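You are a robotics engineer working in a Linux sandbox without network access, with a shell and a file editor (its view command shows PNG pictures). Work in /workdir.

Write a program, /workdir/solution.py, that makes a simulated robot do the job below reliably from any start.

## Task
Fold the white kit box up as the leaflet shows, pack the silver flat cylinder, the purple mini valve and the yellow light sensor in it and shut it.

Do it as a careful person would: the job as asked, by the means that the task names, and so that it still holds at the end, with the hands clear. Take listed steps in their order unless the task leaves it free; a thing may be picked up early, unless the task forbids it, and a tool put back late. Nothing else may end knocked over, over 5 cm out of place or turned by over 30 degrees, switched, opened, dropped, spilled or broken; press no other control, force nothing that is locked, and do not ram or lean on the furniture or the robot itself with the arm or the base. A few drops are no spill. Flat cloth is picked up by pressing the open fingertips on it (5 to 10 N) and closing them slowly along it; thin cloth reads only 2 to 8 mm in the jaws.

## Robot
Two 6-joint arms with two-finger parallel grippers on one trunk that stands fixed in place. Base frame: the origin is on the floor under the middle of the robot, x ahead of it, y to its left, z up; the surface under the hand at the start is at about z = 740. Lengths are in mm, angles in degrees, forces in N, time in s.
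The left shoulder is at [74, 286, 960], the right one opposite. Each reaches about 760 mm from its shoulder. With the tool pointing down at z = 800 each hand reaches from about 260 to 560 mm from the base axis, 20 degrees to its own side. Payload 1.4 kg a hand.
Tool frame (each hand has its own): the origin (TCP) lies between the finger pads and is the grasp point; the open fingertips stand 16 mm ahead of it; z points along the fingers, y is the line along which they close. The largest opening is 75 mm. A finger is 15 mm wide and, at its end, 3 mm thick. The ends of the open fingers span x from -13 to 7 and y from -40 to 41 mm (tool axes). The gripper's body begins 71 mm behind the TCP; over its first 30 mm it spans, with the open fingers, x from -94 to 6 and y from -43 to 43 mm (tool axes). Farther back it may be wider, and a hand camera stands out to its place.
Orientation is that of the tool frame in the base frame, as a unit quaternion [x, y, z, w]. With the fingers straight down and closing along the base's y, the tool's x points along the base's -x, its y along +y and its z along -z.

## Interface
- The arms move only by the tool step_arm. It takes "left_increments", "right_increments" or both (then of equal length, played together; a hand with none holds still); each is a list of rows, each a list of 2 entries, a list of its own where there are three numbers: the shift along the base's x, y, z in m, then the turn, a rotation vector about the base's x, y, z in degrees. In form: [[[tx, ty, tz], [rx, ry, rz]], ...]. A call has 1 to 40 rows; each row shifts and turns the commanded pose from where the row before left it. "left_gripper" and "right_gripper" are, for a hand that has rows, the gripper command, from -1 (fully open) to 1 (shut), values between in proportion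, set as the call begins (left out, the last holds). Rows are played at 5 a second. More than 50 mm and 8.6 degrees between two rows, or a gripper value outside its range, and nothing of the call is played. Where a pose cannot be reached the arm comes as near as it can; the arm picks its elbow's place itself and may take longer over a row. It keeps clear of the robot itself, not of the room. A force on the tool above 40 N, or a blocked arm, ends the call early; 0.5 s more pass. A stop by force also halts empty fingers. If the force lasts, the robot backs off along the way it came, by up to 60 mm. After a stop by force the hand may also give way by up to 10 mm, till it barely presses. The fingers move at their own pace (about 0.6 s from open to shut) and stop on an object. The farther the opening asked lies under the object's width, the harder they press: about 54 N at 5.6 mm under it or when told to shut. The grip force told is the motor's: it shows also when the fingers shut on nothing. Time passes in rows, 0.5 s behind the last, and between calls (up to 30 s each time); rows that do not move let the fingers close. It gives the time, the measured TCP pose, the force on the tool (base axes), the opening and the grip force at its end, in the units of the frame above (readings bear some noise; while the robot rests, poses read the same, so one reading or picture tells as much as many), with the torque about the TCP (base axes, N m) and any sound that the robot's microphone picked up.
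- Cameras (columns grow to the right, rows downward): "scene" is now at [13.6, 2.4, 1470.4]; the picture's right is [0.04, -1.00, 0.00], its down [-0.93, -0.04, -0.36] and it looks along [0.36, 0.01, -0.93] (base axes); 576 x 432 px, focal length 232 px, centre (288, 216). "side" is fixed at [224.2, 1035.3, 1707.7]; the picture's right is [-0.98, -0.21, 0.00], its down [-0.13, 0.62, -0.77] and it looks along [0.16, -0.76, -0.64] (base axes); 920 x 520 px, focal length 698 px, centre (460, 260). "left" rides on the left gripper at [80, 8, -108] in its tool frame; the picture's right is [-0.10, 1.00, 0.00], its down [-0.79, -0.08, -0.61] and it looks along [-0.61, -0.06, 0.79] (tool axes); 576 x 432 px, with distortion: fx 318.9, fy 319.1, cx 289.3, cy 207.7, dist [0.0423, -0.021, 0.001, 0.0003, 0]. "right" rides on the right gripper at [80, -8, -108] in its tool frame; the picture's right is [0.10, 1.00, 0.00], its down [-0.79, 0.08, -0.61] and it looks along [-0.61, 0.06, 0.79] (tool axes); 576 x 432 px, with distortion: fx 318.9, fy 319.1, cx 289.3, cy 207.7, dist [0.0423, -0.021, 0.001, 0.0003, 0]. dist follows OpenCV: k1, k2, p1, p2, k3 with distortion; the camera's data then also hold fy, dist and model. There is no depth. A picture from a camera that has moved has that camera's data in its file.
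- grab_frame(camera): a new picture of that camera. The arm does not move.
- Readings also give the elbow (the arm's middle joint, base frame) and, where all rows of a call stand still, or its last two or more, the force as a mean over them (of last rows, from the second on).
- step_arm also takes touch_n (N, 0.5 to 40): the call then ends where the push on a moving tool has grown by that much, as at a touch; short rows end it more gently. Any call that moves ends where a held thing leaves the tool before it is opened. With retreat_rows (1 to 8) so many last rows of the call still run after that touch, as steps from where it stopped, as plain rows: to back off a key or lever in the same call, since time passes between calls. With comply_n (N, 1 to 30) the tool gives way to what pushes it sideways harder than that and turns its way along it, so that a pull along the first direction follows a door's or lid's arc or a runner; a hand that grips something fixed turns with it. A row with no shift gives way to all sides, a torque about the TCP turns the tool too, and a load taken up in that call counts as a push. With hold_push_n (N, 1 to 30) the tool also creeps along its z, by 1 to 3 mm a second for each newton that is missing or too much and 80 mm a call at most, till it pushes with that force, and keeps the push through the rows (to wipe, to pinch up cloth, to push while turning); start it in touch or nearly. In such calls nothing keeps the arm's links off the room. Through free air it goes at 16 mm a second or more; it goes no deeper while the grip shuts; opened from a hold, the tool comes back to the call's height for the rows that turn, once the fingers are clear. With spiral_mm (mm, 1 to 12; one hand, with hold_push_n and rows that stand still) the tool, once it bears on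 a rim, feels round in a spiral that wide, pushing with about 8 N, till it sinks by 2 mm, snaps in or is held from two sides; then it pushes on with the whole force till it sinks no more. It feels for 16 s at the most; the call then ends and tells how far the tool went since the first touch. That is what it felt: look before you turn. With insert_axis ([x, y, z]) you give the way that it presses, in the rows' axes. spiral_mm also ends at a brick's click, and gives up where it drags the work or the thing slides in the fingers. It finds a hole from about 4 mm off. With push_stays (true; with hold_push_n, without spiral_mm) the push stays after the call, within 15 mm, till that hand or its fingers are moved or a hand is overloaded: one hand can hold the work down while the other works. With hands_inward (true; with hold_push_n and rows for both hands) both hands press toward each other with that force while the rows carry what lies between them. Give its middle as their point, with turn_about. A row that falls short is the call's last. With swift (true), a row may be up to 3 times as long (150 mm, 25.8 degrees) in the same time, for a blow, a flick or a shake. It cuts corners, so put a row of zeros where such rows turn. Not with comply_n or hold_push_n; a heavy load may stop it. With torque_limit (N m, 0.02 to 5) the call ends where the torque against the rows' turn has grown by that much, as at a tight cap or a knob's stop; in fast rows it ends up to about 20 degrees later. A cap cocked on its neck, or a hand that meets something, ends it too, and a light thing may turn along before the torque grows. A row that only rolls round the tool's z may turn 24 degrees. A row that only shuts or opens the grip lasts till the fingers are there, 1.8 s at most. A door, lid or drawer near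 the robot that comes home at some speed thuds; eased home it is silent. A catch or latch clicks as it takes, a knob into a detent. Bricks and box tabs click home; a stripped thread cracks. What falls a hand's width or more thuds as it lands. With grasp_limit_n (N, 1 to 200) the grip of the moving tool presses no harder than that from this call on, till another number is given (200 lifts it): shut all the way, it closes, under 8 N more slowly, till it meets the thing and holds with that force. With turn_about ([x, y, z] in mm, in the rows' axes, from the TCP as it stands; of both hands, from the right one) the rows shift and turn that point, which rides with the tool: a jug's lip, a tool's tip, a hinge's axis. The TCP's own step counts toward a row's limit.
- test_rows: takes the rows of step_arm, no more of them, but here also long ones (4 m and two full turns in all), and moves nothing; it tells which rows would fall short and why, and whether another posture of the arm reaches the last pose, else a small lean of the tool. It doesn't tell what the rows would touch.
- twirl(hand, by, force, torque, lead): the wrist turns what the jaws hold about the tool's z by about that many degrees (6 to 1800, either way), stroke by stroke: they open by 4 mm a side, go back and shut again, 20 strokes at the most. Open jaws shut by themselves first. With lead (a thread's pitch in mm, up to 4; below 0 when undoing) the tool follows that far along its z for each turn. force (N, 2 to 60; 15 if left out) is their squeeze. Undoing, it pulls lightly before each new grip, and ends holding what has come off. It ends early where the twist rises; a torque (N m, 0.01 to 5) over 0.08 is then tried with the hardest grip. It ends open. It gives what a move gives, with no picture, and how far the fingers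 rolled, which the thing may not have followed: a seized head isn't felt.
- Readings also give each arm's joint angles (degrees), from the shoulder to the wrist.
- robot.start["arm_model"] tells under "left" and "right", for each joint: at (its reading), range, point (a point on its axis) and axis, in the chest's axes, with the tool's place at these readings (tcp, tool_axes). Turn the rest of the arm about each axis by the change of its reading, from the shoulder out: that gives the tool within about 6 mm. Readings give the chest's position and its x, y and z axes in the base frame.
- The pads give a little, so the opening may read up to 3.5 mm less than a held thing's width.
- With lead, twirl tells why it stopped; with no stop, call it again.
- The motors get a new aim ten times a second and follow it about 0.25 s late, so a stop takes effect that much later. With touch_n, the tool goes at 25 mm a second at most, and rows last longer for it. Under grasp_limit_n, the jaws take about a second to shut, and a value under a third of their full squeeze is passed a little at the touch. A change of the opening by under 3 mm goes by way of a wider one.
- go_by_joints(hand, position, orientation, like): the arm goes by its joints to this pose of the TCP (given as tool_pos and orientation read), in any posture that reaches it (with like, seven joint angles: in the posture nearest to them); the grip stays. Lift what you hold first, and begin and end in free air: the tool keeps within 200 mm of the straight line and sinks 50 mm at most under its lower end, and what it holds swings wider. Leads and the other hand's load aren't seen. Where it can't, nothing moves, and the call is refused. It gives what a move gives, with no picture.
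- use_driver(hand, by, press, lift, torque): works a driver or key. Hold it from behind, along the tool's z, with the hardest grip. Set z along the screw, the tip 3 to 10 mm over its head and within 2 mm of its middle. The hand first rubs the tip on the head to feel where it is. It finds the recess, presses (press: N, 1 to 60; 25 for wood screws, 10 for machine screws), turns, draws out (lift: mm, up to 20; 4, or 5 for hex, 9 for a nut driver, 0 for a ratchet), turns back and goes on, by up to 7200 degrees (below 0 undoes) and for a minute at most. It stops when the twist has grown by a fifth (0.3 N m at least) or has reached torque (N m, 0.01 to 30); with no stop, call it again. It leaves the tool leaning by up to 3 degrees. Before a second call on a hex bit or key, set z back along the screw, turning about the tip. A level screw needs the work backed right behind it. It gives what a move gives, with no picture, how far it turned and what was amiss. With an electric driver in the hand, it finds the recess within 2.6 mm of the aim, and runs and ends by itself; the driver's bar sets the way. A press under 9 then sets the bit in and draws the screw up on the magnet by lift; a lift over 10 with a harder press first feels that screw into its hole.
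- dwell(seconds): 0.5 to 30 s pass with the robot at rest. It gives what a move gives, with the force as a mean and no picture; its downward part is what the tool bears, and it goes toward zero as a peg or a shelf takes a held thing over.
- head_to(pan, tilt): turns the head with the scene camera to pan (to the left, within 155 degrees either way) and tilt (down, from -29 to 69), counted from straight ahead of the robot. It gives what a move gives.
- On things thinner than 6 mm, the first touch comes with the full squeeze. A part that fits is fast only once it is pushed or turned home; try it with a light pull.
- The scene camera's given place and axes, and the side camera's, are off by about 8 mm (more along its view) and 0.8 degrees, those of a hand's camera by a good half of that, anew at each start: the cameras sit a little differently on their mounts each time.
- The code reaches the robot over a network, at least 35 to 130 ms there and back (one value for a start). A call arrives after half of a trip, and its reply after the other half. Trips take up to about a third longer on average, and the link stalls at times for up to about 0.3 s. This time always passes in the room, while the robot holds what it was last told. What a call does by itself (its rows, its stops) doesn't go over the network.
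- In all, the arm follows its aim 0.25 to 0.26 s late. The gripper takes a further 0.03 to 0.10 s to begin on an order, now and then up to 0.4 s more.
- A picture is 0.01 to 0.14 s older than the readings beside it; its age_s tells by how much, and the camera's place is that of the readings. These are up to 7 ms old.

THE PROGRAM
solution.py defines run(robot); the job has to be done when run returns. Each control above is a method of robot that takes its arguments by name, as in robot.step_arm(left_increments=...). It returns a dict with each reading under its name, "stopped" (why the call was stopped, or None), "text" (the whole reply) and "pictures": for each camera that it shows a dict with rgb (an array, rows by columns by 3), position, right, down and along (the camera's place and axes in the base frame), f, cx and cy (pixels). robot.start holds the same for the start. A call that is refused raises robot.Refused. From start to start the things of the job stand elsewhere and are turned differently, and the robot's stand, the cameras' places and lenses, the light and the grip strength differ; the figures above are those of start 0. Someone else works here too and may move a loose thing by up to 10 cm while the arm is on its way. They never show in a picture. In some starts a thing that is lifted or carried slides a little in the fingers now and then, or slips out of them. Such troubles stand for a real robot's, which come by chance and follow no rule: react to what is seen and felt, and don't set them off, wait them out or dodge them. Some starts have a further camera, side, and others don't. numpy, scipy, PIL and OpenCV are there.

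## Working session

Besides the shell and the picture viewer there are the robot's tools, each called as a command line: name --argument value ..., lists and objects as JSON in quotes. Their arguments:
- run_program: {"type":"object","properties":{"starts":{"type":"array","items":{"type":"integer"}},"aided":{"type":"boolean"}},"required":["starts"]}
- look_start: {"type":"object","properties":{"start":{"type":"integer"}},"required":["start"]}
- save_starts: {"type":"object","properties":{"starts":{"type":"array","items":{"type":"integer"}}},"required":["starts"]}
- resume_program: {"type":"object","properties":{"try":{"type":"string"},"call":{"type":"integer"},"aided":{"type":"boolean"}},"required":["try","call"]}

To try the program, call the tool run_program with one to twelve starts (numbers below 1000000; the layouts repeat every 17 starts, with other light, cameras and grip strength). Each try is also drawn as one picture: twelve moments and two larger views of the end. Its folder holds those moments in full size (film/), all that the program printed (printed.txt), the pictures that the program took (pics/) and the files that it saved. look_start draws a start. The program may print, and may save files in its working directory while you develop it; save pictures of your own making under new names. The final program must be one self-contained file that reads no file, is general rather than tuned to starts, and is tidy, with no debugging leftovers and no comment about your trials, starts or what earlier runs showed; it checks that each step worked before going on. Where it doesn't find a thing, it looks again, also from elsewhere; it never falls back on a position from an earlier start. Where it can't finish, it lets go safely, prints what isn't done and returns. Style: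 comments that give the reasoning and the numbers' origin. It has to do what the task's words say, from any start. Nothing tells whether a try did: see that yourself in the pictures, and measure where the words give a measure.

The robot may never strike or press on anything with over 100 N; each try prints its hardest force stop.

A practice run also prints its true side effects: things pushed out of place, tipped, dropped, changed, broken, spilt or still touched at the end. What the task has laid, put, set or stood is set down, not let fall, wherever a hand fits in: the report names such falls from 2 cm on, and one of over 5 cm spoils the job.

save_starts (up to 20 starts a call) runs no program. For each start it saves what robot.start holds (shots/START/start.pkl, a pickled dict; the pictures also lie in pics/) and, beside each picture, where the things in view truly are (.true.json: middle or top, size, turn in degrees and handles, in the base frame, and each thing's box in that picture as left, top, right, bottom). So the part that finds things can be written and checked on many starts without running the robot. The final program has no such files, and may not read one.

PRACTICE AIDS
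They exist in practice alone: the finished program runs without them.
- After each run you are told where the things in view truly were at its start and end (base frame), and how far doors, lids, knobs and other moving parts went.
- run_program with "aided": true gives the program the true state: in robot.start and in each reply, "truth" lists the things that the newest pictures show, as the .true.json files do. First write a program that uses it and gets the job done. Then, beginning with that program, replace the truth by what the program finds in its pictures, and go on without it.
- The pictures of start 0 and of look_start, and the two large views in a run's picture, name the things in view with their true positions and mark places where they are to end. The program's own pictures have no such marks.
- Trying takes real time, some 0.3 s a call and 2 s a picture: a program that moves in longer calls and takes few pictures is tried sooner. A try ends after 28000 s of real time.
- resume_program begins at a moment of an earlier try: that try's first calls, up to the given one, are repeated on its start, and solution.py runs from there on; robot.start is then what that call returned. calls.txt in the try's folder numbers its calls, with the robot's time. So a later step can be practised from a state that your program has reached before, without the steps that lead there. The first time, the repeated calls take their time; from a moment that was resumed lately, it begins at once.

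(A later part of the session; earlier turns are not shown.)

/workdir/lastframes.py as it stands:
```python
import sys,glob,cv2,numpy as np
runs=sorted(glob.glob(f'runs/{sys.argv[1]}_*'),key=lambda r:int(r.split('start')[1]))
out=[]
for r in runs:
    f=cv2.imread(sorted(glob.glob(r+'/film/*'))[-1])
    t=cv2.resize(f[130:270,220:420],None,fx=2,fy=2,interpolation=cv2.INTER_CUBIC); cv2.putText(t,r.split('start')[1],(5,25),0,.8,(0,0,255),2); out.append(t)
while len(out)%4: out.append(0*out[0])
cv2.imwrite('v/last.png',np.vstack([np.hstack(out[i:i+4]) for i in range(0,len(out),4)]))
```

run_program --starts '[99,100,101,102,103,104,105,106,107,108,109,113]'

```text
start 99: the program ran to its end; ended at 1568 s after 634 calls; force stops 1, the hardest at 40 N; side effects: none; picture: runs/071_start99/film.png
truly, at the start (base frame, mm): white kit box middle [322.0, -9.0, 741.0], turned -138.0 degrees; silver flat cylinder middle [317.0, 239.0, 749.0], turned -30.0 degrees; white kit box inside top [323.0, -10.0, 743.0], turned -138.0 degrees; purple mini valve middle [470.0, -418.0, 749.0], turned -152.0 degrees; yellow light sensor middle [377.0, -485.0, 749.0], turned -18.0 degrees; white kit box front wall middle [251.0, 70.0, 741.0], turned to -0.0 degrees (shut 90.0, open 0.0); white kit box wall top middle [233.0, 90.0, 741.0], turned to -0.0 degrees (shut 90.0, open 0.0); white kit box inner wall middle [215.0, 110.0, 741.0], turned to 0.0 degrees (shut 90.0, open 0.0); white kit box right front ear middle [164.0, -7.0, 741.0], turned to -0.0 degrees (shut 90.0, open 0.0); white kit box right side middle [237.0, -86.0, 741.0], turned to 0.0 degrees (shut 90.0, open 0.0); white kit box left front ear middle [335.0, 149.0, 741.0], turned to -0.0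 degrees (shut 90.0, open 0.0); white kit box left side middle [408.0, 69.0, 741.0], turned to 0.0 degrees (shut 90.0, open 0.0); white kit box back wall middle [393.0, -87.0, 741.0], turned to -0.0 degrees (shut 90.0, open 0.0); white kit box right back ear middle [307.0, -164.0, 741.0], turned to 0.0 degrees (shut 90.0, open 0.0); white kit box left back ear middle [478.0, -9.0, 741.0], turned to 0.0 degrees (shut 90.0, open 0.0); white kit box lid middle [461.0, -161.0, 741.0], turned to 0.0 degrees (shut 90.0, open 0.0)
truly, at the end (base frame, mm): white kit box middle [474.0, 190.0, 741.0], turned 155.0 degrees; silver flat cylinder middle [512.0, 151.0, 752.0], turned -110.0 degrees; white kit box inside top [474.0, 189.0, 743.0], turned 155.0 degrees; purple mini valve middle [426.0, 191.0, 752.0], turned -116.0 degrees; yellow light sensor middle [475.0, 190.0, 752.0], turned 65.0 degrees
truly, parts that move: white kit box front wall turns from 90 (shut) to 0 (open) degrees: -0 at the start, -0 to 90.5 on the way, 89.5 at the end; white kit box wall top turns from 90 (shut) to 0 (open) degrees: -0 at the start, -0.2 to 98 on the way, 81.6 at the end; white kit box inner wall turns from 90 (shut) to 0 (open) degrees: 0 at the start, -0.1 to 110.5 on the way, 97.5 at the end; white kit box right front ear turns from 90 (shut) to 0 (open) degrees: -0 at the start, -26 to 154.9 on the way, 89.6 at the end; white kit box right side turns from 90 (shut) to 0 (open) degrees: 0 at the start, 0 to 145.4 on the way, 88.8 at the end; white kit box left front ear turns from 90 (shut) to 0 (open) degrees: -0 at the start, -15.8 to 154.6 on the way, 89.9 at the end; white kit box left side turns from 90 (shut) to 0 (open) degrees: 0 at the start, 0 to 141.8 on the way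, 88.7 at the end; white kit box back wall turns from 90 (shut) to 0 (open) degrees: -0 at the start, -0.7 to 90.6 on the way, 44.4 at the end
Beginning the step anew: stopped in row 4 (right hand): the force on the tool passed its limit at 40 N (the readings are from after the stop); the commanded pose is now the measured one.
Beginning the step anew: an arm fell short of its pose.
Beginning the step anew: the box is not where it was.
Beginning the step anew: an arm fell short of its pose.
Not done: shutting the lid, and all that comes after it.

start 100: the program ran to its end; ended at 1445 s after 586 calls; force stops 0; side effects: none; picture: runs/071_start100/film.png
truly, at the start (base frame, mm): white kit box middle [437.0, -46.0, 741.0], turned -165.0 degrees; silver flat cylinder middle [268.0, 185.0, 749.0], turned 145.0 degrees; white kit box inside top [437.0, -48.0, 743.0], turned -165.0 degrees; purple mini valve middle [398.0, -374.0, 749.0], turned 160.0 degrees; yellow light sensor middle [263.0, -436.0, 749.0], turned -113.0 degrees; white kit box right front ear middle [298.0, 29.0, 741.0], turned to -0.0 degrees (shut 90.0, open 0.0); white kit box right lid wing middle [387.0, -275.0, 741.0], turned to 0.0 degrees (shut 90.0, open 0.0); white kit box right side middle [325.0, -75.0, 741.0], turned to 0.0 degrees (shut 90.0, open 0.0); white kit box right back ear middle [351.0, -177.0, 741.0], turned to 0.0 degrees (shut 90.0, open 0.0); white kit box front wall middle [410.0, 57.0, 741.0], turned to -0.0 degrees (shut 90.0, open 0.0); white kit box wall top middle [403.0, 83.0, 741.0], turned to -0.0 degrees (shut 90.0, open 0.0); white kit box inner wall middle [396.0, 109.0, 741.0], turned to 0.0 degrees (shut 90.0, open 0.0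); white kit box lid middle [488.0, -246.0, 741.0], turned to 0.0 degrees (shut 90.0, open 0.0); white kit box lid flap middle [512.0, -339.0, 741.0], turned to 0.0 degrees (shut 90.0, open 0.0); white kit box back wall middle [463.0, -148.0, 741.0], turned to -0.0 degrees (shut 90.0, open 0.0); white kit box left front ear middle [521.0, 87.0, 741.0], turned to -0.0 degrees (shut 90.0, open 0.0)
truly, at the end (base frame, mm): white kit box middle [410.0, 100.0, 741.0], turned 164.0 degrees; silver flat cylinder middle [456.0, 90.0, 752.0], turned -100.0 degrees; white kit box inside top [410.0, 98.0, 743.0], turned 164.0 degrees; yellow light sensor middle [401.0, 74.0, 752.0], turned -106.0 degrees
truly, parts that move: white kit box right front ear turns from 90 (shut) to 0 (open) degrees: -0 at the start, -27.9 to 155.3 on the way, 89.6 at the end; white kit box right lid wing turns from 90 (shut) to 0 (open) degrees: 0 at the start, 0 to 151.2 on the way, 89.4 at the end; white kit box right side turns from 90 (shut) to 0 (open) degrees: 0 at the start, 0 to 146.4 on the way, 89.7 at the end; white kit box right back ear turns from 90 (shut) to 0 (open) degrees: 0 at the start, -27.9 to 155.2 on the way, 89.4 at the end; white kit box front wall turns from 90 (shut) to 0 (open) degrees: -0 at the start, -0.1 to 90.6 on the way, 89.5 at the end; white kit box wall top turns from 90 (shut) to 0 (open) degrees: -0 at the start, -0.1 to 98.3 on the way, 80.5 at the end; white kit box inner wall turns from 90 (shut) to 0 (open) degrees: 0 at the start, -0.1 to 109.8 on the way, 98.6 at the end; white kit box lid turns from 90 (shut) to 0 (open) degrees: 0 at the start, -2 to 94.9 on the way, 94.9 at the end

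start 101: the program ran to its end; ended at 1353 s after 564 calls; force stops 0; side effects: none; picture: runs/071_start101/film.png
truly, at the start (base frame, mm): white kit box middle [479.0, -164.0, 741.0], turned 7.0 degrees; silver flat cylinder middle [405.0, 323.0, 749.0], turned -18.0 degrees; white kit box inside top [479.0, -163.0, 743.0], turned 7.0 degrees; purple mini valve middle [364.0, -378.0, 749.0], turned 179.0 degrees; yellow light sensor middle [327.0, -501.0, 749.0], turned -94.0 degrees; white kit box left front ear middle [377.0, -285.0, 741.0], turned to -0.0 degrees (shut 90.0, open 0.0); white kit box left lid wing middle [350.0, 31.0, 741.0], turned to 0.0 degrees (shut 90.0, open 0.0); white kit box left side middle [364.0, -178.0, 741.0], turned to 0.0 degrees (shut 90.0, open 0.0); white kit box left back ear middle [352.0, -73.0, 741.0], turned to 0.0 degrees (shut 90.0, open 0.0); white kit box lid middle [455.0, 40.0, 741.0], turned to 0.0 degrees (shut 90.0, open 0.0); white kit box front wall middle [491.0, -269.0, 741.0], turned to -0.0 degrees (shut 90.0, open 0.0); white kit box wall top middle [494.0, -297.0, 741.0], turned to -0.0 degrees (shut 90.0, open 0.0); white kit box back wall middle [467.0, -59.0, 741.0], turned to -0.0 degrees (shut 90.0, open 0.0); white kit box inner wall middle [498.0, -323.0, 741.0], turned to 0.0 degrees (shut 90.0, open 0.0); white kit box lid flap middle [444.0, 136.0, 741.0], turned to 0.0 degrees (shut 90.0, open 0.0); white kit box right lid wing middle [559.0, 56.0, 741.0], turned to 0.0 degrees (shut 90.0, open 0.0)
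truly, at the end (base frame, mm): white kit box middle [414.0, -102.0, 741.0], turned 16.0 degrees; silver flat cylinder middle [412.0, -95.0, 752.0], turned -70.0 degrees; white kit box inside top [413.0, -100.0, 743.0], turned 16.0 degrees; purple mini valve middle [452.0, -89.0, 752.0], turned -73.0 degrees; yellow light sensor middle [370.0, -124.0, 752.0], turned 106.0 degrees
truly, parts that move: white kit box left front ear turns from 90 (shut) to 0 (open) degrees: -0 at the start, -30 to 156 on the way, 89.6 at the end; white kit box left lid wing turns from 90 (shut) to 0 (open) degrees: 0 at the start, 0 to 151 on the way, 90.1 at the end; white kit box left side turns from 90 (shut) to 0 (open) degrees: 0 at the start, 0 to 147.2 on the way, 89.5 at the end; white kit box left back ear turns from 90 (shut) to 0 (open) degrees: 0 at the start, -29.9 to 155 on the way, 89.6 at the end; white kit box lid turns from 90 (shut) to 0 (open) degrees: 0 at the start, -2 to 92.6 on the way, 92.6 at the end; white kit box front wall turns from 90 (shut) to 0 (open) degrees: -0 at the start, -0.1 to 90.6 on the way, 89.5 at the end; white kit box wall top turns from 90 (shut) to 0 (open) degrees: -0 at the start, -0.2 to 98.2 on the way, 80.8 at the end; white kit box back wall turns from 90 (shut) to 0 (open) degrees: -0 at the start, -0.6 to 90.6 on the way, 89.9 at the end

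start 102: the program ran to its end; ended at 1285 s after 523 calls; force stops 0; side effects: none; picture: runs/071_start102/film.png
truly, at the start (base frame, mm): white kit box middle [336.0, -121.0, 741.0], turned -1.0 degrees; silver flat cylinder middle [525.0, 406.0, 749.0], turned 67.0 degrees; white kit box inside top [336.0, -119.0, 743.0], turned -1.0 degrees; purple mini valve middle [571.0, -339.0, 749.0], turned -53.0 degrees; yellow light sensor middle [548.0, -484.0, 749.0], turned 134.0 degrees; white kit box left back ear middle [223.0, -14.0, 741.0], turned to 0.0 degrees (shut 90.0, open 0.0); white kit box left lid wing middle [234.0, 90.0, 741.0], turned to 0.0 degrees (shut 90.0, open 0.0); white kit box back wall middle [338.0, -15.0, 741.0], turned to -0.0 degrees (shut 90.0, open 0.0); white kit box lid middle [340.0, 85.0, 741.0], turned to 0.0 degrees (shut 90.0, open 0.0); white kit box left side middle [221.0, -119.0, 741.0], turned to 0.0 degrees (shut 90.0, open 0.0); white kit box lid flap middle [341.0, 181.0, 741.0], turned to 0.0 degrees (shut 90.0, open 0.0); white kit box right lid wing middle [445.0, 87.0, 741.0], turned to 0.0 degrees (shut 90.0, open 0.0); white kit box right back ear middle [453.0, -17.0, 741.0], turned to 0.0 degrees (shut 90.0, open 0.0); white kit box right side middle [452.0, -123.0, 741.0], turned to 0.0 degrees (shut 90.0, open 0.0); white kit box left front ear middle [219.0, -227.0, 741.0], turned to -0.0 degrees (shut 90.0, open 0.0); white kit box front wall middle [335.0, -227.0, 741.0], turned to -0.0 degrees (shut 90.0, open 0.0)
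truly, at the end (base frame, mm): white kit box middle [408.0, -110.0, 741.0], turned 15.0 degrees; silver flat cylinder middle [411.0, -117.0, 752.0], turned -75.0 degrees; white kit box inside top [407.0, -108.0, 743.0], turned 15.0 degrees; purple mini valve middle [455.0, -117.0, 752.0], turned -74.0 degrees; yellow light sensor middle [364.0, -125.0, 752.0], turned -75.0 degrees
truly, parts that move: white kit box left back ear turns from 90 (shut) to 0 (open) degrees: 0 at the start, -29.9 to 155.2 on the way, 89.6 at the end; white kit box left lid wing turns from 90 (shut) to 0 (open) degrees: 0 at the start, 0 to 151.5 on the way, 90 at the end; white kit box back wall turns from 90 (shut) to 0 (open) degrees: -0 at the start, -0.7 to 90.5 on the way, 89.9 at the end; white kit box lid turns from 90 (shut) to 0 (open) degrees: 0 at the start, -2.2 to 92.7 on the way, 92.7 at the end; white kit box left side turns from 90 (shut) to 0 (open) degrees: 0 at the start, 0 to 147.2 on the way, 89.5 at the end; white kit box lid flap turns from 90 (shut) to 0 (open) degrees: 0 at the start, -51.2 to 115.1 on the way, 87.5 at the end; white kit box right lid wing turns from 90 (shut) to 0 (open) degrees: 0 at the start, -0.9 to 151.1 on the way, 89.9 at the end; white kit box right back ear turns from 90 (shut) to 0 (open) degrees: 0 at the start, -16.2 to 155 on the way, 89.6 at the end

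start 103: the program ran to its end; ended at 1394 s after 580 calls; force stops 0; side effects: purple mini valve was let fall 2 cm into its place; picture: runs/071_start103/film.png
truly, at the start (base frame, mm): white kit box middle [361.0, -165.0, 741.0], turned 17.0 degrees; silver flat cylinder middle [340.0, 213.0, 749.0], turned -105.0 degrees; white kit box inside top [361.0, -163.0, 743.0], turned 17.0 degrees; purple mini valve middle [221.0, -440.0, 749.0], turned -33.0 degrees; yellow light sensor middle [432.0, -480.0, 749.0], turned 3.0 degrees; white kit box back wall middle [331.0, -63.0, 741.0], turned to -0.0 degrees (shut 90.0, open 0.0); white kit box lid middle [302.0, 33.0, 741.0], turned to 0.0 degrees (shut 90.0, open 0.0); white kit box left lid wing middle [200.0, 5.0, 741.0], turned to 0.0 degrees (shut 90.0, open 0.0); white kit box left back ear middle [220.0, -97.0, 741.0], turned to 0.0 degrees (shut 90.0, open 0.0); white kit box lid flap middle [274.0, 125.0, 741.0], turned to 0.0 degrees (shut 90.0, open 0.0); white kit box right lid wing middle [402.0, 66.0, 741.0], turned to 0.0 degrees (shut 90.0, open 0.0); white kit box left side middle [251.0, -198.0, 741.0], turned to 0.0 degrees (shut 90.0, open 0.0); white kit box right back ear middle [441.0, -30.0, 741.0], turned to 0.0 degrees (shut 90.0, open 0.0); white kit box left front ear middle [282.0, -301.0, 741.0], turned to -0.0 degrees (shut 90.0, open 0.0); white kit box right side middle [472.0, -131.0, 741.0], turned to 0.0 degrees (shut 90.0, open 0.0); white kit box front wall middle [392.0, -266.0, 741.0], turned to -0.0 degrees (shut 90.0, open 0.0)
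truly, at the end (base frame, mm): white kit box middle [412.0, -102.0, 741.0], turned 16.0 degrees; silver flat cylinder middle [410.0, -98.0, 752.0], turned -74.0 degrees; white kit box inside top [411.0, -101.0, 743.0], turned 16.0 degrees; purple mini valve middle [460.0, -107.0, 752.0], turned -74.0 degrees; yellow light sensor middle [364.0, -111.0, 752.0], turned 106.0 degrees
truly, parts that move: white kit box back wall turns from 90 (shut) to 0 (open) degrees: -0 at the start, -0.5 to 90.6 on the way, 87.5 at the end; white kit box lid turns from 90 (shut) to 0 (open) degrees: 0 at the start, -1.9 to 95 on the way, 94.9 at the end; white kit box left lid wing turns from 90 (shut) to 0 (open) degrees: 0 at the start, 0 to 150.9 on the way, 89 at the end; white kit box left back ear turns from 90 (shut) to 0 (open) degrees: 0 at the start, -35.9 to 155.3 on the way, 89.5 at the end; white kit box lid flap turns from 90 (shut) to 0 (open) degrees: 0 at the start, -51.6 to 111.3 on the way, 84.7 at the end; white kit box right lid wing turns from 90 (shut) to 0 (open) degrees: 0 at the start, -0.7 to 151.1 on the way, 89.1 at the end; white kit box left side turns from 90 (shut) to 0 (open) degrees: 0 at the start, 0 to 148.5 on the way, 89.7 at the end; white kit box right back ear turns from 90 (shut) to 0 (open) degrees: 0 at the start, -15.6 to 154.7 on the way, 89.6 at the end
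Beginning the step anew: the silver flat cylinder is held at a lean that does not suit the box.

start 104: the program ran to its end; ended at 1283 s after 514 calls; force stops 0; side effects: none; picture: runs/071_start104/film.png
truly, at the start (base frame, mm): white kit box middle [390.0, -73.0, 741.0], turned -13.0 degrees; silver flat cylinder middle [456.0, 459.0, 749.0], turned -155.0 degrees; white kit box inside top [390.0, -72.0, 743.0], turned -13.0 degrees; purple mini valve middle [542.0, -310.0, 749.0], turned 167.0 degrees; yellow light sensor middle [410.0, -438.0, 749.0], turned -159.0 degrees; white kit box left back ear middle [301.0, 55.0, 741.0], turned to 0.0 degrees (shut 90.0, open 0.0); white kit box inner wall middle [353.0, -229.0, 741.0], turned to 0.0 degrees (shut 90.0, open 0.0); white kit box wall top middle [359.0, -203.0, 741.0], turned to -0.0 degrees (shut 90.0, open 0.0); white kit box front wall middle [366.0, -176.0, 741.0], turned to -0.0 degrees (shut 90.0, open 0.0); white kit box left side middle [277.0, -47.0, 741.0], turned to 0.0 degrees (shut 90.0, open 0.0); white kit box left front ear middle [253.0, -152.0, 741.0], turned to -0.0 degrees (shut 90.0, open 0.0); white kit box left lid wing middle [335.0, 154.0, 741.0], turned to 0.0 degrees (shut 90.0, open 0.0); white kit box back wall middle [414.0, 30.0, 741.0], turned to -0.0 degrees (shut 90.0, open 0.0); white kit box right front ear middle [478.0, -204.0, 741.0], turned to -0.0 degrees (shut 90.0, open 0.0); white kit box lid middle [437.0, 127.0, 741.0], turned to 0.0 degrees (shut 90.0, open 0.0); white kit box right side middle [502.0, -100.0, 741.0], turned to 0.0 degrees (shut 90.0, open 0.0)
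truly, at the end (base frame, mm): white kit box middle [409.0, -105.0, 741.0], turned 16.0 degrees; silver flat cylinder middle [404.0, -97.0, 752.0], turned 106.0 degrees; white kit box inside top [409.0, -103.0, 743.0], turned 16.0 degrees; purple mini valve middle [448.0, -92.0, 752.0], turned -73.0 degrees; yellow light sensor middle [364.0, -124.0, 752.0], turned -74.0 degrees
truly, parts that move: white kit box left back ear turns from 90 (shut) to 0 (open) degrees: 0 at the start, -25.7 to 155.5 on the way, 89.9 at the end; white kit box inner wall turns from 90 (shut) to 0 (open) degrees: 0 at the start, 0 to 108.9 on the way, 97.5 at the end; white kit box wall top turns from 90 (shut) to 0 (open) degrees: -0 at the start, -0.2 to 98.6 on the way, 81.6 at the end; white kit box front wall turns from 90 (shut) to 0 (open) degrees: -0 at the start, -0.1 to 90.7 on the way, 89.5 at the end; white kit box left side turns from 90 (shut) to 0 (open) degrees: 0 at the start, 0 to 145.4 on the way, 89.6 at the end; white kit box left front ear turns from 90 (shut) to 0 (open) degrees: -0 at the start, -25.8 to 154.9 on the way, 89.6 at the end; white kit box left lid wing turns from 90 (shut) to 0 (open) degrees: 0 at the start, 0 to 151.3 on the way, 90.5 at the end; white kit box back wall turns from 90 (shut) to 0 (open) degrees: -0 at the start, -0.5 to 90.6 on the way, 88.5 at the end

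start 105: the program ran to its end; ended at 815 s after 337 calls; force stops 0; side effects: none; picture: runs/071_start105/film.png
truly, at the start (base frame, mm): white kit box middle [457.0, -3.0, 741.0], turned -20.0 degrees; silver flat cylinder middle [665.0, 311.0, 749.0], turned 170.0 degrees; white kit box inside top [458.0, -2.0, 743.0], turned -20.0 degrees; purple mini valve middle [536.0, -342.0, 749.0], turned -178.0 degrees; yellow light sensor middle [480.0, -275.0, 749.0], turned -21.0 degrees; white kit box left back ear middle [385.0, 135.0, 741.0], turned to 0.0 degrees (shut 90.0, open 0.0); white kit box left side middle [349.0, 37.0, 741.0], turned to 0.0 degrees (shut 90.0, open 0.0); white kit box left lid wing middle [430.0, 230.0, 741.0], turned to 0.0 degrees (shut 90.0, open 0.0); white kit box left front ear middle [312.0, -64.0, 741.0], turned to -0.0 degrees (shut 90.0, open 0.0); white kit box back wall middle [494.0, 96.0, 741.0], turned to -0.0 degrees (shut 90.0, open 0.0); white kit box lid middle [528.0, 190.0, 741.0], turned to 0.0 degrees (shut 90.0, open 0.0); white kit box front wall middle [421.0, -103.0, 741.0], turned to -0.0 degrees (shut 90.0, open 0.0); white kit box wall top middle [412.0, -128.0, 741.0], turned to -0.0 degrees (shut 90.0, open 0.0); white kit box inner wall middle [402.0, -154.0, 741.0], turned to 0.0 degrees (shut 90.0, open 0.0); white kit box right back ear middle [602.0, 56.0, 741.0], turned to 0.0 degrees (shut 90.0, open 0.0); white kit box right side middle [566.0, -43.0, 741.0], turned to 0.0 degrees (shut 90.0, open 0.0)
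truly, at the end (base frame, mm): white kit box middle [378.0, -60.0, 741.0], turned 0.0 degrees; silver flat cylinder middle [665.0, 311.0, 749.0], turned 170.0 degrees; white kit box inside top [378.0, -58.0, 743.0], turned 0.0 degrees; purple mini valve middle [536.0, -342.0, 749.0], turned -178.0 degrees; yellow light sensor middle [449.0, -354.0, 749.0], turned -8.0 degrees
truly, parts that move: white kit box left back ear turns from 90 (shut) to 0 (open) degrees: 0 at the start, -25.1 to 155.6 on the way, 91.2 at the end; white kit box left side turns from 90 (shut) to 0 (open) degrees: 0 at the start, -0.3 to 145.1 on the way, 86.9 at the end; white kit box left lid wing turns from 90 (shut) to 0 (open) degrees: 0 at the start, 0 to 0.2 on the way, 0.1 at the end; white kit box left front ear turns from 90 (shut) to 0 (open) degrees: -0 at the start, -25.1 to 155.1 on the way, 90.7 at the end; white kit box back wall turns from 90 (shut) to 0 (open) degrees: -0 at the start, -0.6 to 11.3 on the way, 0.3 at the end; white kit box lid turns from 90 (shut) to 0 (open) degrees: 0 at the start, -0.4 to 0.7 on the way, -0.4 at the end; white kit box front wall turns from 90 (shut) to 0 (open) degrees: -0 at the start, -0.1 to 5 on the way, 0.1 at the end; white kit box wall top turns from 90 (shut) to 0 (open) degrees: -0 at the start, -0.5 to 4.2 on the way, 0.1 at the end
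Not done: folding the front wall up, and all that comes after it.

start 106: the program ran to its end; ended at 1359 s after 556 calls; force stops 0; side effects: none; picture: runs/071_start106/film.png
truly, at the start (base frame, mm): white kit box middle [324.0, -35.0, 741.0], turned -157.0 degrees; silver flat cylinder middle [293.0, 281.0, 749.0], turned -16.0 degrees; white kit box inside top [325.0, -37.0, 743.0], turned -157.0 degrees; purple mini valve middle [448.0, -438.0, 749.0], turned -86.0 degrees; yellow light sensor middle [474.0, -546.0, 749.0], turned -90.0 degrees; white kit box front wall middle [283.0, 62.0, 741.0], turned to -0.0 degrees (shut 90.0, open 0.0); white kit box wall top middle [272.0, 87.0, 741.0], turned to -0.0 degrees (shut 90.0, open 0.0); white kit box right front ear middle [176.0, 18.0, 741.0], turned to -0.0 degrees (shut 90.0, open 0.0); white kit box inner wall middle [261.0, 112.0, 741.0], turned to 0.0 degrees (shut 90.0, open 0.0); white kit box right side middle [218.0, -81.0, 741.0], turned to 0.0 degrees (shut 90.0, open 0.0); white kit box left front ear middle [388.0, 109.0, 741.0], turned to -0.0 degrees (shut 90.0, open 0.0); white kit box left side middle [431.0, 11.0, 741.0], turned to 0.0 degrees (shut 90.0, open 0.0); white kit box back wall middle [366.0, -132.0, 741.0], turned to -0.0 degrees (shut 90.0, open 0.0); white kit box right lid wing middle [311.0, -269.0, 741.0], turned to 0.0 degrees (shut 90.0, open 0.0); white kit box right back ear middle [260.0, -178.0, 741.0], turned to 0.0 degrees (shut 90.0, open 0.0); white kit box lid middle [406.0, -225.0, 741.0], turned to 0.0 degrees (shut 90.0, open 0.0)
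truly, at the end (base frame, mm): white kit box middle [411.0, 96.0, 741.0], turned 163.0 degrees; silver flat cylinder middle [456.0, 97.0, 752.0], turned 73.0 degrees; white kit box inside top [411.0, 94.0, 743.0], turned 163.0 degrees; purple mini valve middle [366.0, 109.0, 752.0], turned 70.0 degrees; yellow light sensor middle [411.0, 98.0, 752.0], turned 73.0 degrees
truly, parts that move: white kit box front wall turns from 90 (shut) to 0 (open) degrees: -0 at the start, -0.1 to 90.7 on the way, 89.5 at the end; white kit box wall top turns from 90 (shut) to 0 (open) degrees: -0 at the start, -0.1 to 98.4 on the way, 81.8 at the end; white kit box right front ear turns from 90 (shut) to 0 (open) degrees: -0 at the start, -27.9 to 154.6 on the way, 89.6 at the end; white kit box inner wall turns from 90 (shut) to 0 (open) degrees: 0 at the start, 0 to 109.4 on the way, 97.2 at the end; white kit box right side turns from 90 (shut) to 0 (open) degrees: 0 at the start, 0 to 146.5 on the way, 89.5 at the end; white kit box left front ear turns from 90 (shut) to 0 (open) degrees: -0 at the start, -16.3 to 154.8 on the way, 89.6 at the end; white kit box left side turns from 90 (shut) to 0 (open) degrees: 0 at the start, 0 to 141.9 on the way, 89.4 at the end; white kit box back wall turns from 90 (shut) to 0 (open) degrees: -0 at the start, -0.6 to 90.6 on the way, 90.1 at the end

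start 107: the program ran to its end; ended at 1315 s after 537 calls; force stops 0; side effects: none; picture: runs/071_start107/film.png
truly, at the start (base frame, mm): white kit box middle [493.0, -190.0, 741.0], turned -17.0 degrees; silver flat cylinder middle [338.0, 274.0, 749.0], turned -35.0 degrees; white kit box inside top [493.0, -188.0, 743.0], turned -17.0 degrees; purple mini valve middle [569.0, -447.0, 749.0], turned -62.0 degrees; yellow light sensor middle [373.0, -406.0, 749.0], turned -100.0 degrees; white kit box left front ear middle [351.0, -260.0, 741.0], turned to -0.0 degrees (shut 90.0, open 0.0); white kit box left back ear middle [412.0, -56.0, 741.0], turned to 0.0 degrees (shut 90.0, open 0.0); white kit box left lid wing middle [452.0, 41.0, 741.0], turned to 0.0 degrees (shut 90.0, open 0.0); white kit box left side middle [382.0, -157.0, 741.0], turned to 0.0 degrees (shut 90.0, open 0.0); white kit box wall top middle [455.0, -318.0, 741.0], turned to -0.0 degrees (shut 90.0, open 0.0); white kit box front wall middle [463.0, -291.0, 741.0], turned to -0.0 degrees (shut 90.0, open 0.0); white kit box inner wall middle [447.0, -343.0, 741.0], turned to 0.0 degrees (shut 90.0, open 0.0); white kit box back wall middle [523.0, -89.0, 741.0], turned to -0.0 degrees (shut 90.0, open 0.0); white kit box lid middle [552.0, 8.0, 741.0], turned to 0.0 degrees (shut 90.0, open 0.0); white kit box right front ear middle [573.0, -326.0, 741.0], turned to -0.0 degrees (shut 90.0, open 0.0); white kit box lid flap middle [579.0, 100.0, 741.0], turned to 0.0 degrees (shut 90.0, open 0.0)
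truly, at the end (base frame, mm): white kit box middle [410.0, -104.0, 741.0], turned 17.0 degrees; silver flat cylinder middle [410.0, -101.0, 752.0], turned -72.0 degrees; white kit box inside top [409.0, -103.0, 743.0], turned 17.0 degrees; purple mini valve middle [450.0, -89.0, 752.0], turned 107.0 degrees; yellow light sensor middle [372.0, -141.0, 752.0], turned -73.0 degrees
truly, parts that move: white kit box left front ear turns from 90 (shut) to 0 (open) degrees: -0 at the start, -25.7 to 155.4 on the way, 89.6 at the end; white kit box left back ear turns from 90 (shut) to 0 (open) degrees: 0 at the start, -25.7 to 154.9 on the way, 89.4 at the end; white kit box left lid wing turns from 90 (shut) to 0 (open) degrees: 0 at the start, 0 to 150.3 on the way, 89.4 at the end; white kit box left side turns from 90 (shut) to 0 (open) degrees: 0 at the start, 0 to 145.3 on the way, 89.6 at the end; white kit box wall top turns from 90 (shut) to 0 (open) degrees: -0 at the start, -0.9 to 98.2 on the way, 81.2 at the end; white kit box front wall turns from 90 (shut) to 0 (open) degrees: -0 at the start, -0 to 90.5 on the way, 89.5 at the end; white kit box inner wall turns from 90 (shut) to 0 (open) degrees: 0 at the start, -0.6 to 109.6 on the way, 97.8 at the end; white kit box back wall turns from 90 (shut) to 0 (open) degrees: -0 at the start, -0.9 to 90.6 on the way, 87.6 at the end

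start 108: the program ran to its end; ended at 1387 s after 553 calls; force stops 0; side effects: none; picture: runs/071_start108/film.png
truly, at the start (base frame, mm): white kit box middle [300.0, -13.0, 741.0], turned -24.0 degrees; silver flat cylinder middle [227.0, 378.0, 749.0], turned -116.0 degrees; white kit box inside top [301.0, -11.0, 743.0], turned -24.0 degrees; purple mini valve middle [503.0, -236.0, 749.0], turned -118.0 degrees; yellow light sensor middle [327.0, -366.0, 749.0], turned 58.0 degrees; white kit box right front ear middle [362.0, -158.0, 741.0], turned to -0.0 degrees (shut 90.0, open 0.0); white kit box inner wall middle [235.0, -159.0, 741.0], turned to 0.0 degrees (shut 90.0, open 0.0); white kit box wall top middle [246.0, -135.0, 741.0], turned to -0.0 degrees (shut 90.0, open 0.0); white kit box front wall middle [257.0, -110.0, 741.0], turned to -0.0 degrees (shut 90.0, open 0.0); white kit box left back ear middle [238.0, 130.0, 741.0], turned to 0.0 degrees (shut 90.0, open 0.0); white kit box back wall middle [343.0, 84.0, 741.0], turned to -0.0 degrees (shut 90.0, open 0.0); white kit box left side middle [195.0, 34.0, 741.0], turned to 0.0 degrees (shut 90.0, open 0.0); white kit box right side middle [406.0, -60.0, 741.0], turned to 0.0 degrees (shut 90.0, open 0.0); white kit box left lid wing middle [289.0, 221.0, 741.0], turned to 0.0 degrees (shut 90.0, open 0.0); white kit box lid middle [384.0, 175.0, 741.0], turned to 0.0 degrees (shut 90.0, open 0.0); white kit box left front ear middle [151.0, -64.0, 741.0], turned to -0.0 degrees (shut 90.0, open 0.0)
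truly, at the end (base frame, mm): white kit box middle [414.0, -106.0, 741.0], turned 16.0 degrees; silver flat cylinder middle [404.0, -82.0, 752.0], turned 107.0 degrees; white kit box inside top [414.0, -104.0, 743.0], turned 16.0 degrees; purple mini valve middle [456.0, -108.0, 752.0], turned -73.0 degrees; yellow light sensor middle [374.0, -129.0, 752.0], turned 107.0 degrees
truly, parts that move: white kit box right front ear turns from 90 (shut) to 0 (open) degrees: -0 at the start, -14.5 to 154.5 on the way, 89.6 at the end; white kit box inner wall turns from 90 (shut) to 0 (open) degrees: 0 at the start, -0.2 to 110.2 on the way, 96.1 at the end; white kit box wall top turns from 90 (shut) to 0 (open) degrees: -0 at the start, -0.2 to 98.3 on the way, 84.2 at the end; white kit box front wall turns from 90 (shut) to 0 (open) degrees: -0 at the start, -0 to 90.6 on the way, 89.5 at the end; white kit box left back ear turns from 90 (shut) to 0 (open) degrees: 0 at the start, -27.9 to 155.3 on the way, 89.6 at the end; white kit box back wall turns from 90 (shut) to 0 (open) degrees: -0 at the start, -0.9 to 90.6 on the way, 87.5 at the end; white kit box left side turns from 90 (shut) to 0 (open) degrees: 0 at the start, 0 to 146.4 on the way, 89.7 at the end; white kit box right side turns from 90 (shut) to 0 (open) degrees: 0 at the start, 0 to 141.5 on the way, 89.7 at the end

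start 109: the program ran to its end; ended at 1404 s after 573 calls; force stops 0; side effects: none; picture: runs/071_start109/film.png
truly, at the start (base frame, mm): white kit box middle [324.0, -52.0, 741.0], turned 33.0 degrees; silver flat cylinder middle [463.0, 328.0, 749.0], turned -22.0 degrees; white kit box inside top [323.0, -51.0, 743.0], turned 33.0 degrees; purple mini valve middle [412.0, -339.0, 749.0], turned 96.0 degrees; yellow light sensor middle [331.0, -421.0, 749.0], turned 110.0 degrees; white kit box back wall middle [267.0, 37.0, 741.0], turned to -0.0 degrees (shut 90.0, open 0.0); white kit box left back ear middle [170.0, -26.0, 741.0], turned to 0.0 degrees (shut 90.0, open 0.0); white kit box lid middle [213.0, 121.0, 741.0], turned to -0.0 degrees (shut 90.0, open 0.0); white kit box right back ear middle [365.0, 99.0, 741.0], turned to 0.0 degrees (shut 90.0, open 0.0); white kit box left front ear middle [285.0, -205.0, 741.0], turned to -0.0 degrees (shut 90.0, open 0.0); white kit box left side middle [227.0, -115.0, 741.0], turned to 0.0 degrees (shut 90.0, open 0.0); white kit box right side middle [422.0, 10.0, 741.0], turned to 0.0 degrees (shut 90.0, open 0.0); white kit box left lid wing middle [122.0, 67.0, 741.0], turned to 0.0 degrees (shut 90.0, open 0.0); white kit box inner wall middle [411.0, -187.0, 741.0], turned to -0.0 degrees (shut 90.0, open 0.0); white kit box wall top middle [396.0, -164.0, 741.0], turned to -0.0 degrees (shut 90.0, open 0.0); white kit box right lid wing middle [300.0, 181.0, 741.0], turned to 0.0 degrees (shut 90.0, open 0.0)
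truly, at the end (base frame, mm): white kit box middle [405.0, -102.0, 741.0], turned 16.0 degrees; silver flat cylinder middle [404.0, -100.0, 752.0], turned -71.0 degrees; white kit box inside top [404.0, -101.0, 743.0], turned 16.0 degrees; purple mini valve middle [444.0, -88.0, 752.0], turned 107.0 degrees; yellow light sensor middle [358.0, -112.0, 752.0], turned 105.0 degrees
truly, parts that move: white kit box back wall turns from 90 (shut) to 0 (open) degrees: -0 at the start, -1 to 90.6 on the way, 87.5 at the end; white kit box left back ear turns from 90 (shut) to 0 (open) degrees: 0 at the start, -33.1 to 155.1 on the way, 89.7 at the end; white kit box lid turns from 90 (shut) to 0 (open) degrees: -0 at the start, -2.1 to 94.9 on the way, 94.9 at the end; white kit box right back ear turns from 90 (shut) to 0 (open) degrees: 0 at the start, -19.3 to 154.5 on the way, 89.8 at the end; white kit box left front ear turns from 90 (shut) to 0 (open) degrees: -0 at the start, -33.2 to 155.5 on the way, 89.6 at the end; white kit box left side turns from 90 (shut) to 0 (open) degrees: 0 at the start, 0 to 147.8 on the way, 89.7 at the end; white kit box right side turns from 90 (shut) to 0 (open) degrees: 0 at the start, 0 to 143 on the way, 89.7 at the end; white kit box left lid wing turns from 90 (shut) to 0 (open) degrees: 0 at the start, 0 to 150.7 on the way, 89.3 at the end

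start 113: the program ran to its end; ended at 1306 s after 536 calls; force stops 0; side effects: none; picture: runs/071_start113/film.png
truly, at the start (base frame, mm): white kit box middle [479.0, -99.0, 741.0], turned -136.0 degrees; silver flat cylinder middle [380.0, 427.0, 749.0], turned -16.0 degrees; white kit box inside top [480.0, -100.0, 743.0], turned -136.0 degrees; purple mini valve middle [409.0, -312.0, 749.0], turned -151.0 degrees; yellow light sensor middle [374.0, -413.0, 749.0], turned 142.0 degrees; white kit box inner wall middle [367.0, 16.0, 741.0], turned to 0.0 degrees (shut 90.0, open 0.0); white kit box wall top middle [386.0, -4.0, 741.0], turned to -0.0 degrees (shut 90.0, open 0.0); white kit box right front ear middle [321.0, -103.0, 741.0], turned to -0.0 degrees (shut 90.0, open 0.0); white kit box front wall middle [405.0, -23.0, 741.0], turned to -0.0 degrees (shut 90.0, open 0.0); white kit box right side middle [396.0, -180.0, 741.0], turned to 0.0 degrees (shut 90.0, open 0.0); white kit box right back ear middle [470.0, -255.0, 741.0], turned to 0.0 degrees (shut 90.0, open 0.0); white kit box left front ear middle [486.0, 59.0, 741.0], turned to -0.0 degrees (shut 90.0, open 0.0); white kit box right lid wing middle [550.0, -322.0, 741.0], turned to 0.0 degrees (shut 90.0, open 0.0); white kit box back wall middle [553.0, -174.0, 741.0], turned to -0.0 degrees (shut 90.0, open 0.0); white kit box left side middle [561.0, -18.0, 741.0], turned to 0.0 degrees (shut 90.0, open 0.0); white kit box lid middle [623.0, -246.0, 741.0], turned to 0.0 degrees (shut 90.0, open 0.0)
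truly, at the end (base frame, mm): white kit box middle [415.0, 100.0, 741.0], turned 166.0 degrees; silver flat cylinder middle [456.0, 82.0, 752.0], turned -100.0 degrees; white kit box inside top [414.0, 98.0, 743.0], turned 166.0 degrees; purple mini valve middle [411.0, 84.0, 752.0], turned -105.0 degrees; yellow light sensor middle [372.0, 106.0, 752.0], turned -105.0 degrees
truly, parts that move: white kit box inner wall turns from 90 (shut) to 0 (open) degrees: 0 at the start, -0.1 to 109.2 on the way, 98.8 at the end; white kit box wall top turns from 90 (shut) to 0 (open) degrees: -0 at the start, -0.1 to 98.3 on the way, 80.3 at the end; white kit box right front ear turns from 90 (shut) to 0 (open) degrees: -0 at the start, -28.4 to 154.2 on the way, 89.6 at the end; white kit box front wall turns from 90 (shut) to 0 (open) degrees: -0 at the start, -0.1 to 90.6 on the way, 89.5 at the end; white kit box right side turns from 90 (shut) to 0 (open) degrees: 0 at the start, 0 to 146.8 on the way, 89.5 at the end; white kit box right back ear turns from 90 (shut) to 0 (open) degrees: 0 at the start, -28.3 to 155.6 on the way, 89.5 at the end; white kit box left front ear turns from 90 (shut) to 0 (open) degrees: -0 at the start, -16.2 to 155.2 on the way, 89.6 at the end; white kit box right lid wing turns from 90 (shut) to 0 (open) degrees: 0 at the start, 0 to 151 on the way, 89.6 at the end
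```

```bash
cd /workdir; cp solution.py /tmp/solution_071.py; python3 lastframes.py 071; awk '$1>=545' runs/071_start99/calls.txt | awk '{printf "%s:%s:%s ", $1,$2,substr($4,1,4)}'; echo; ls runs/071_start99/pics | tail -30 | grep png | tr '\n' ' '; echo; awk '$1>=285' runs/071_start105/calls.txt | awk '{printf "%s:%s:%s ", $1,$2,substr($4,1,4)}'; echo; ls runs/071_start105/pics | tail -24 | grep png | tr '\n' ' '
```

```text
545:1372.3:step 546:1373.3:step 547:1374.3:step 548:1375.4:step 549:1377.0:step 550:1379.7:step 551:1383.3:step 552:1384.9:step 553:1386.0:step 554:1387.4:step 555:1388.4:step 556:1389.5:step 557:1390.5:step 558:1392.1:step 559:1394.0:step 560:1396.8:step 561:1399.5:step 562:1405.1:step 563:1407.2:step 564:1408.8:step 565:1410.5:step 566:1412.9:step 567:1416.1:step 568:1418.3:step 569:1420.0:step 570:1422.2:step 571:1423.6:step 572:1425.9:step 573:1426.7:go_b 574:1434.0:step 575:1436.4:step 576:1444.3:step 577:1444.4:grab 578:1448.6:dwel 579:1448.8:grab 580:1448.9:grab 581:1450.7:step 582:1451.9:step 583:1453.3:step 584:1455.2:step 585:1455.3:grab 586:1459.5:dwel 587:1459.7:grab 588:1459.9:grab 589:1465.6:step 590:1467.2:step 591:1468.3:step 592:1469.3:step 593:1470.3:step 594:1472.4:step 595:1477.9:step 596:1480.8:step 597:1481.8:step 598:1482.9:step 599:1486.5:step 600:1489.0:step 601:1491.6:step 602:1493.1:step 603:1495.5:step 604:1497.1:step 605:1498.1:step 606:1499.2:step 607:1500.2:step 608:1501.8:step 609:1504.5:step 610:1508.1:step 611:1509.8:step 612:1510.8:step 613:1511.8:step 614:1512.9:step 615:1514.3:step 616:1515.9:step 617:1517.8:step 618:1520.6:step 619:1523.3:step 620:1529.5:step 621:1531.6:step 622:1533.2:step 623:1534.9:step 624:1537.3:step 625:1538.8:step 626:1540.4:step 627:1542.7:step 628:1544.1:step 629:1546.4:step 630:1549.6:step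 631:1550.5:go_b 632:1558.1:step 633:1560.6:step 634:1568.0:step 
508_right.png 511_scene.png 513_right.png 531_right.png 535_scene.png 536_scene.png 576_scene.png 578_scene.png 579_scene.png 628_scene.png 630_scene.png 631_scene.png 636_scene.png 638_scene.png 639_scene.png 
285:726.7:step 286:727.7:step 287:729.7:step 288:731.5:step 289:733.3:step 290:736.2:step 291:738.2:step 292:740.2:step 293:740.3:grab 294:741.8:step 295:741.9:grab 296:743.8:step 297:744.8:step 298:745.8:step 299:746.8:step 300:748.8:step 301:750.6:step 302:752.4:step 303:755.2:step 304:757.0:step 305:759.0:step 306:759.1:grab 307:760.6:step 308:760.7:grab 309:762.6:step 310:763.6:step 311:764.6:step 312:765.6:step 313:767.5:step 314:769.4:step 315:771.1:step 316:774.0:step 317:775.8:step 318:777.7:step 319:777.8:grab 320:779.4:step 321:779.4:grab 322:781.4:step 323:782.4:step 324:783.4:step 325:784.4:step 326:786.4:step 327:788.1:step 328:790.0:step 329:792.8:step 330:794.6:step 331:796.6:step 332:796.7:grab 333:798.2:step 334:800.4:step 335:803.4:step 336:810.4:step 337:814.8:step 
288_left.png 299_left.png 302_left.png 314_left.png 325_right.png 337_right.png 339_right.png 350_right.png 352_right.png 363_right.png 366_right.png 377_right.png 
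```

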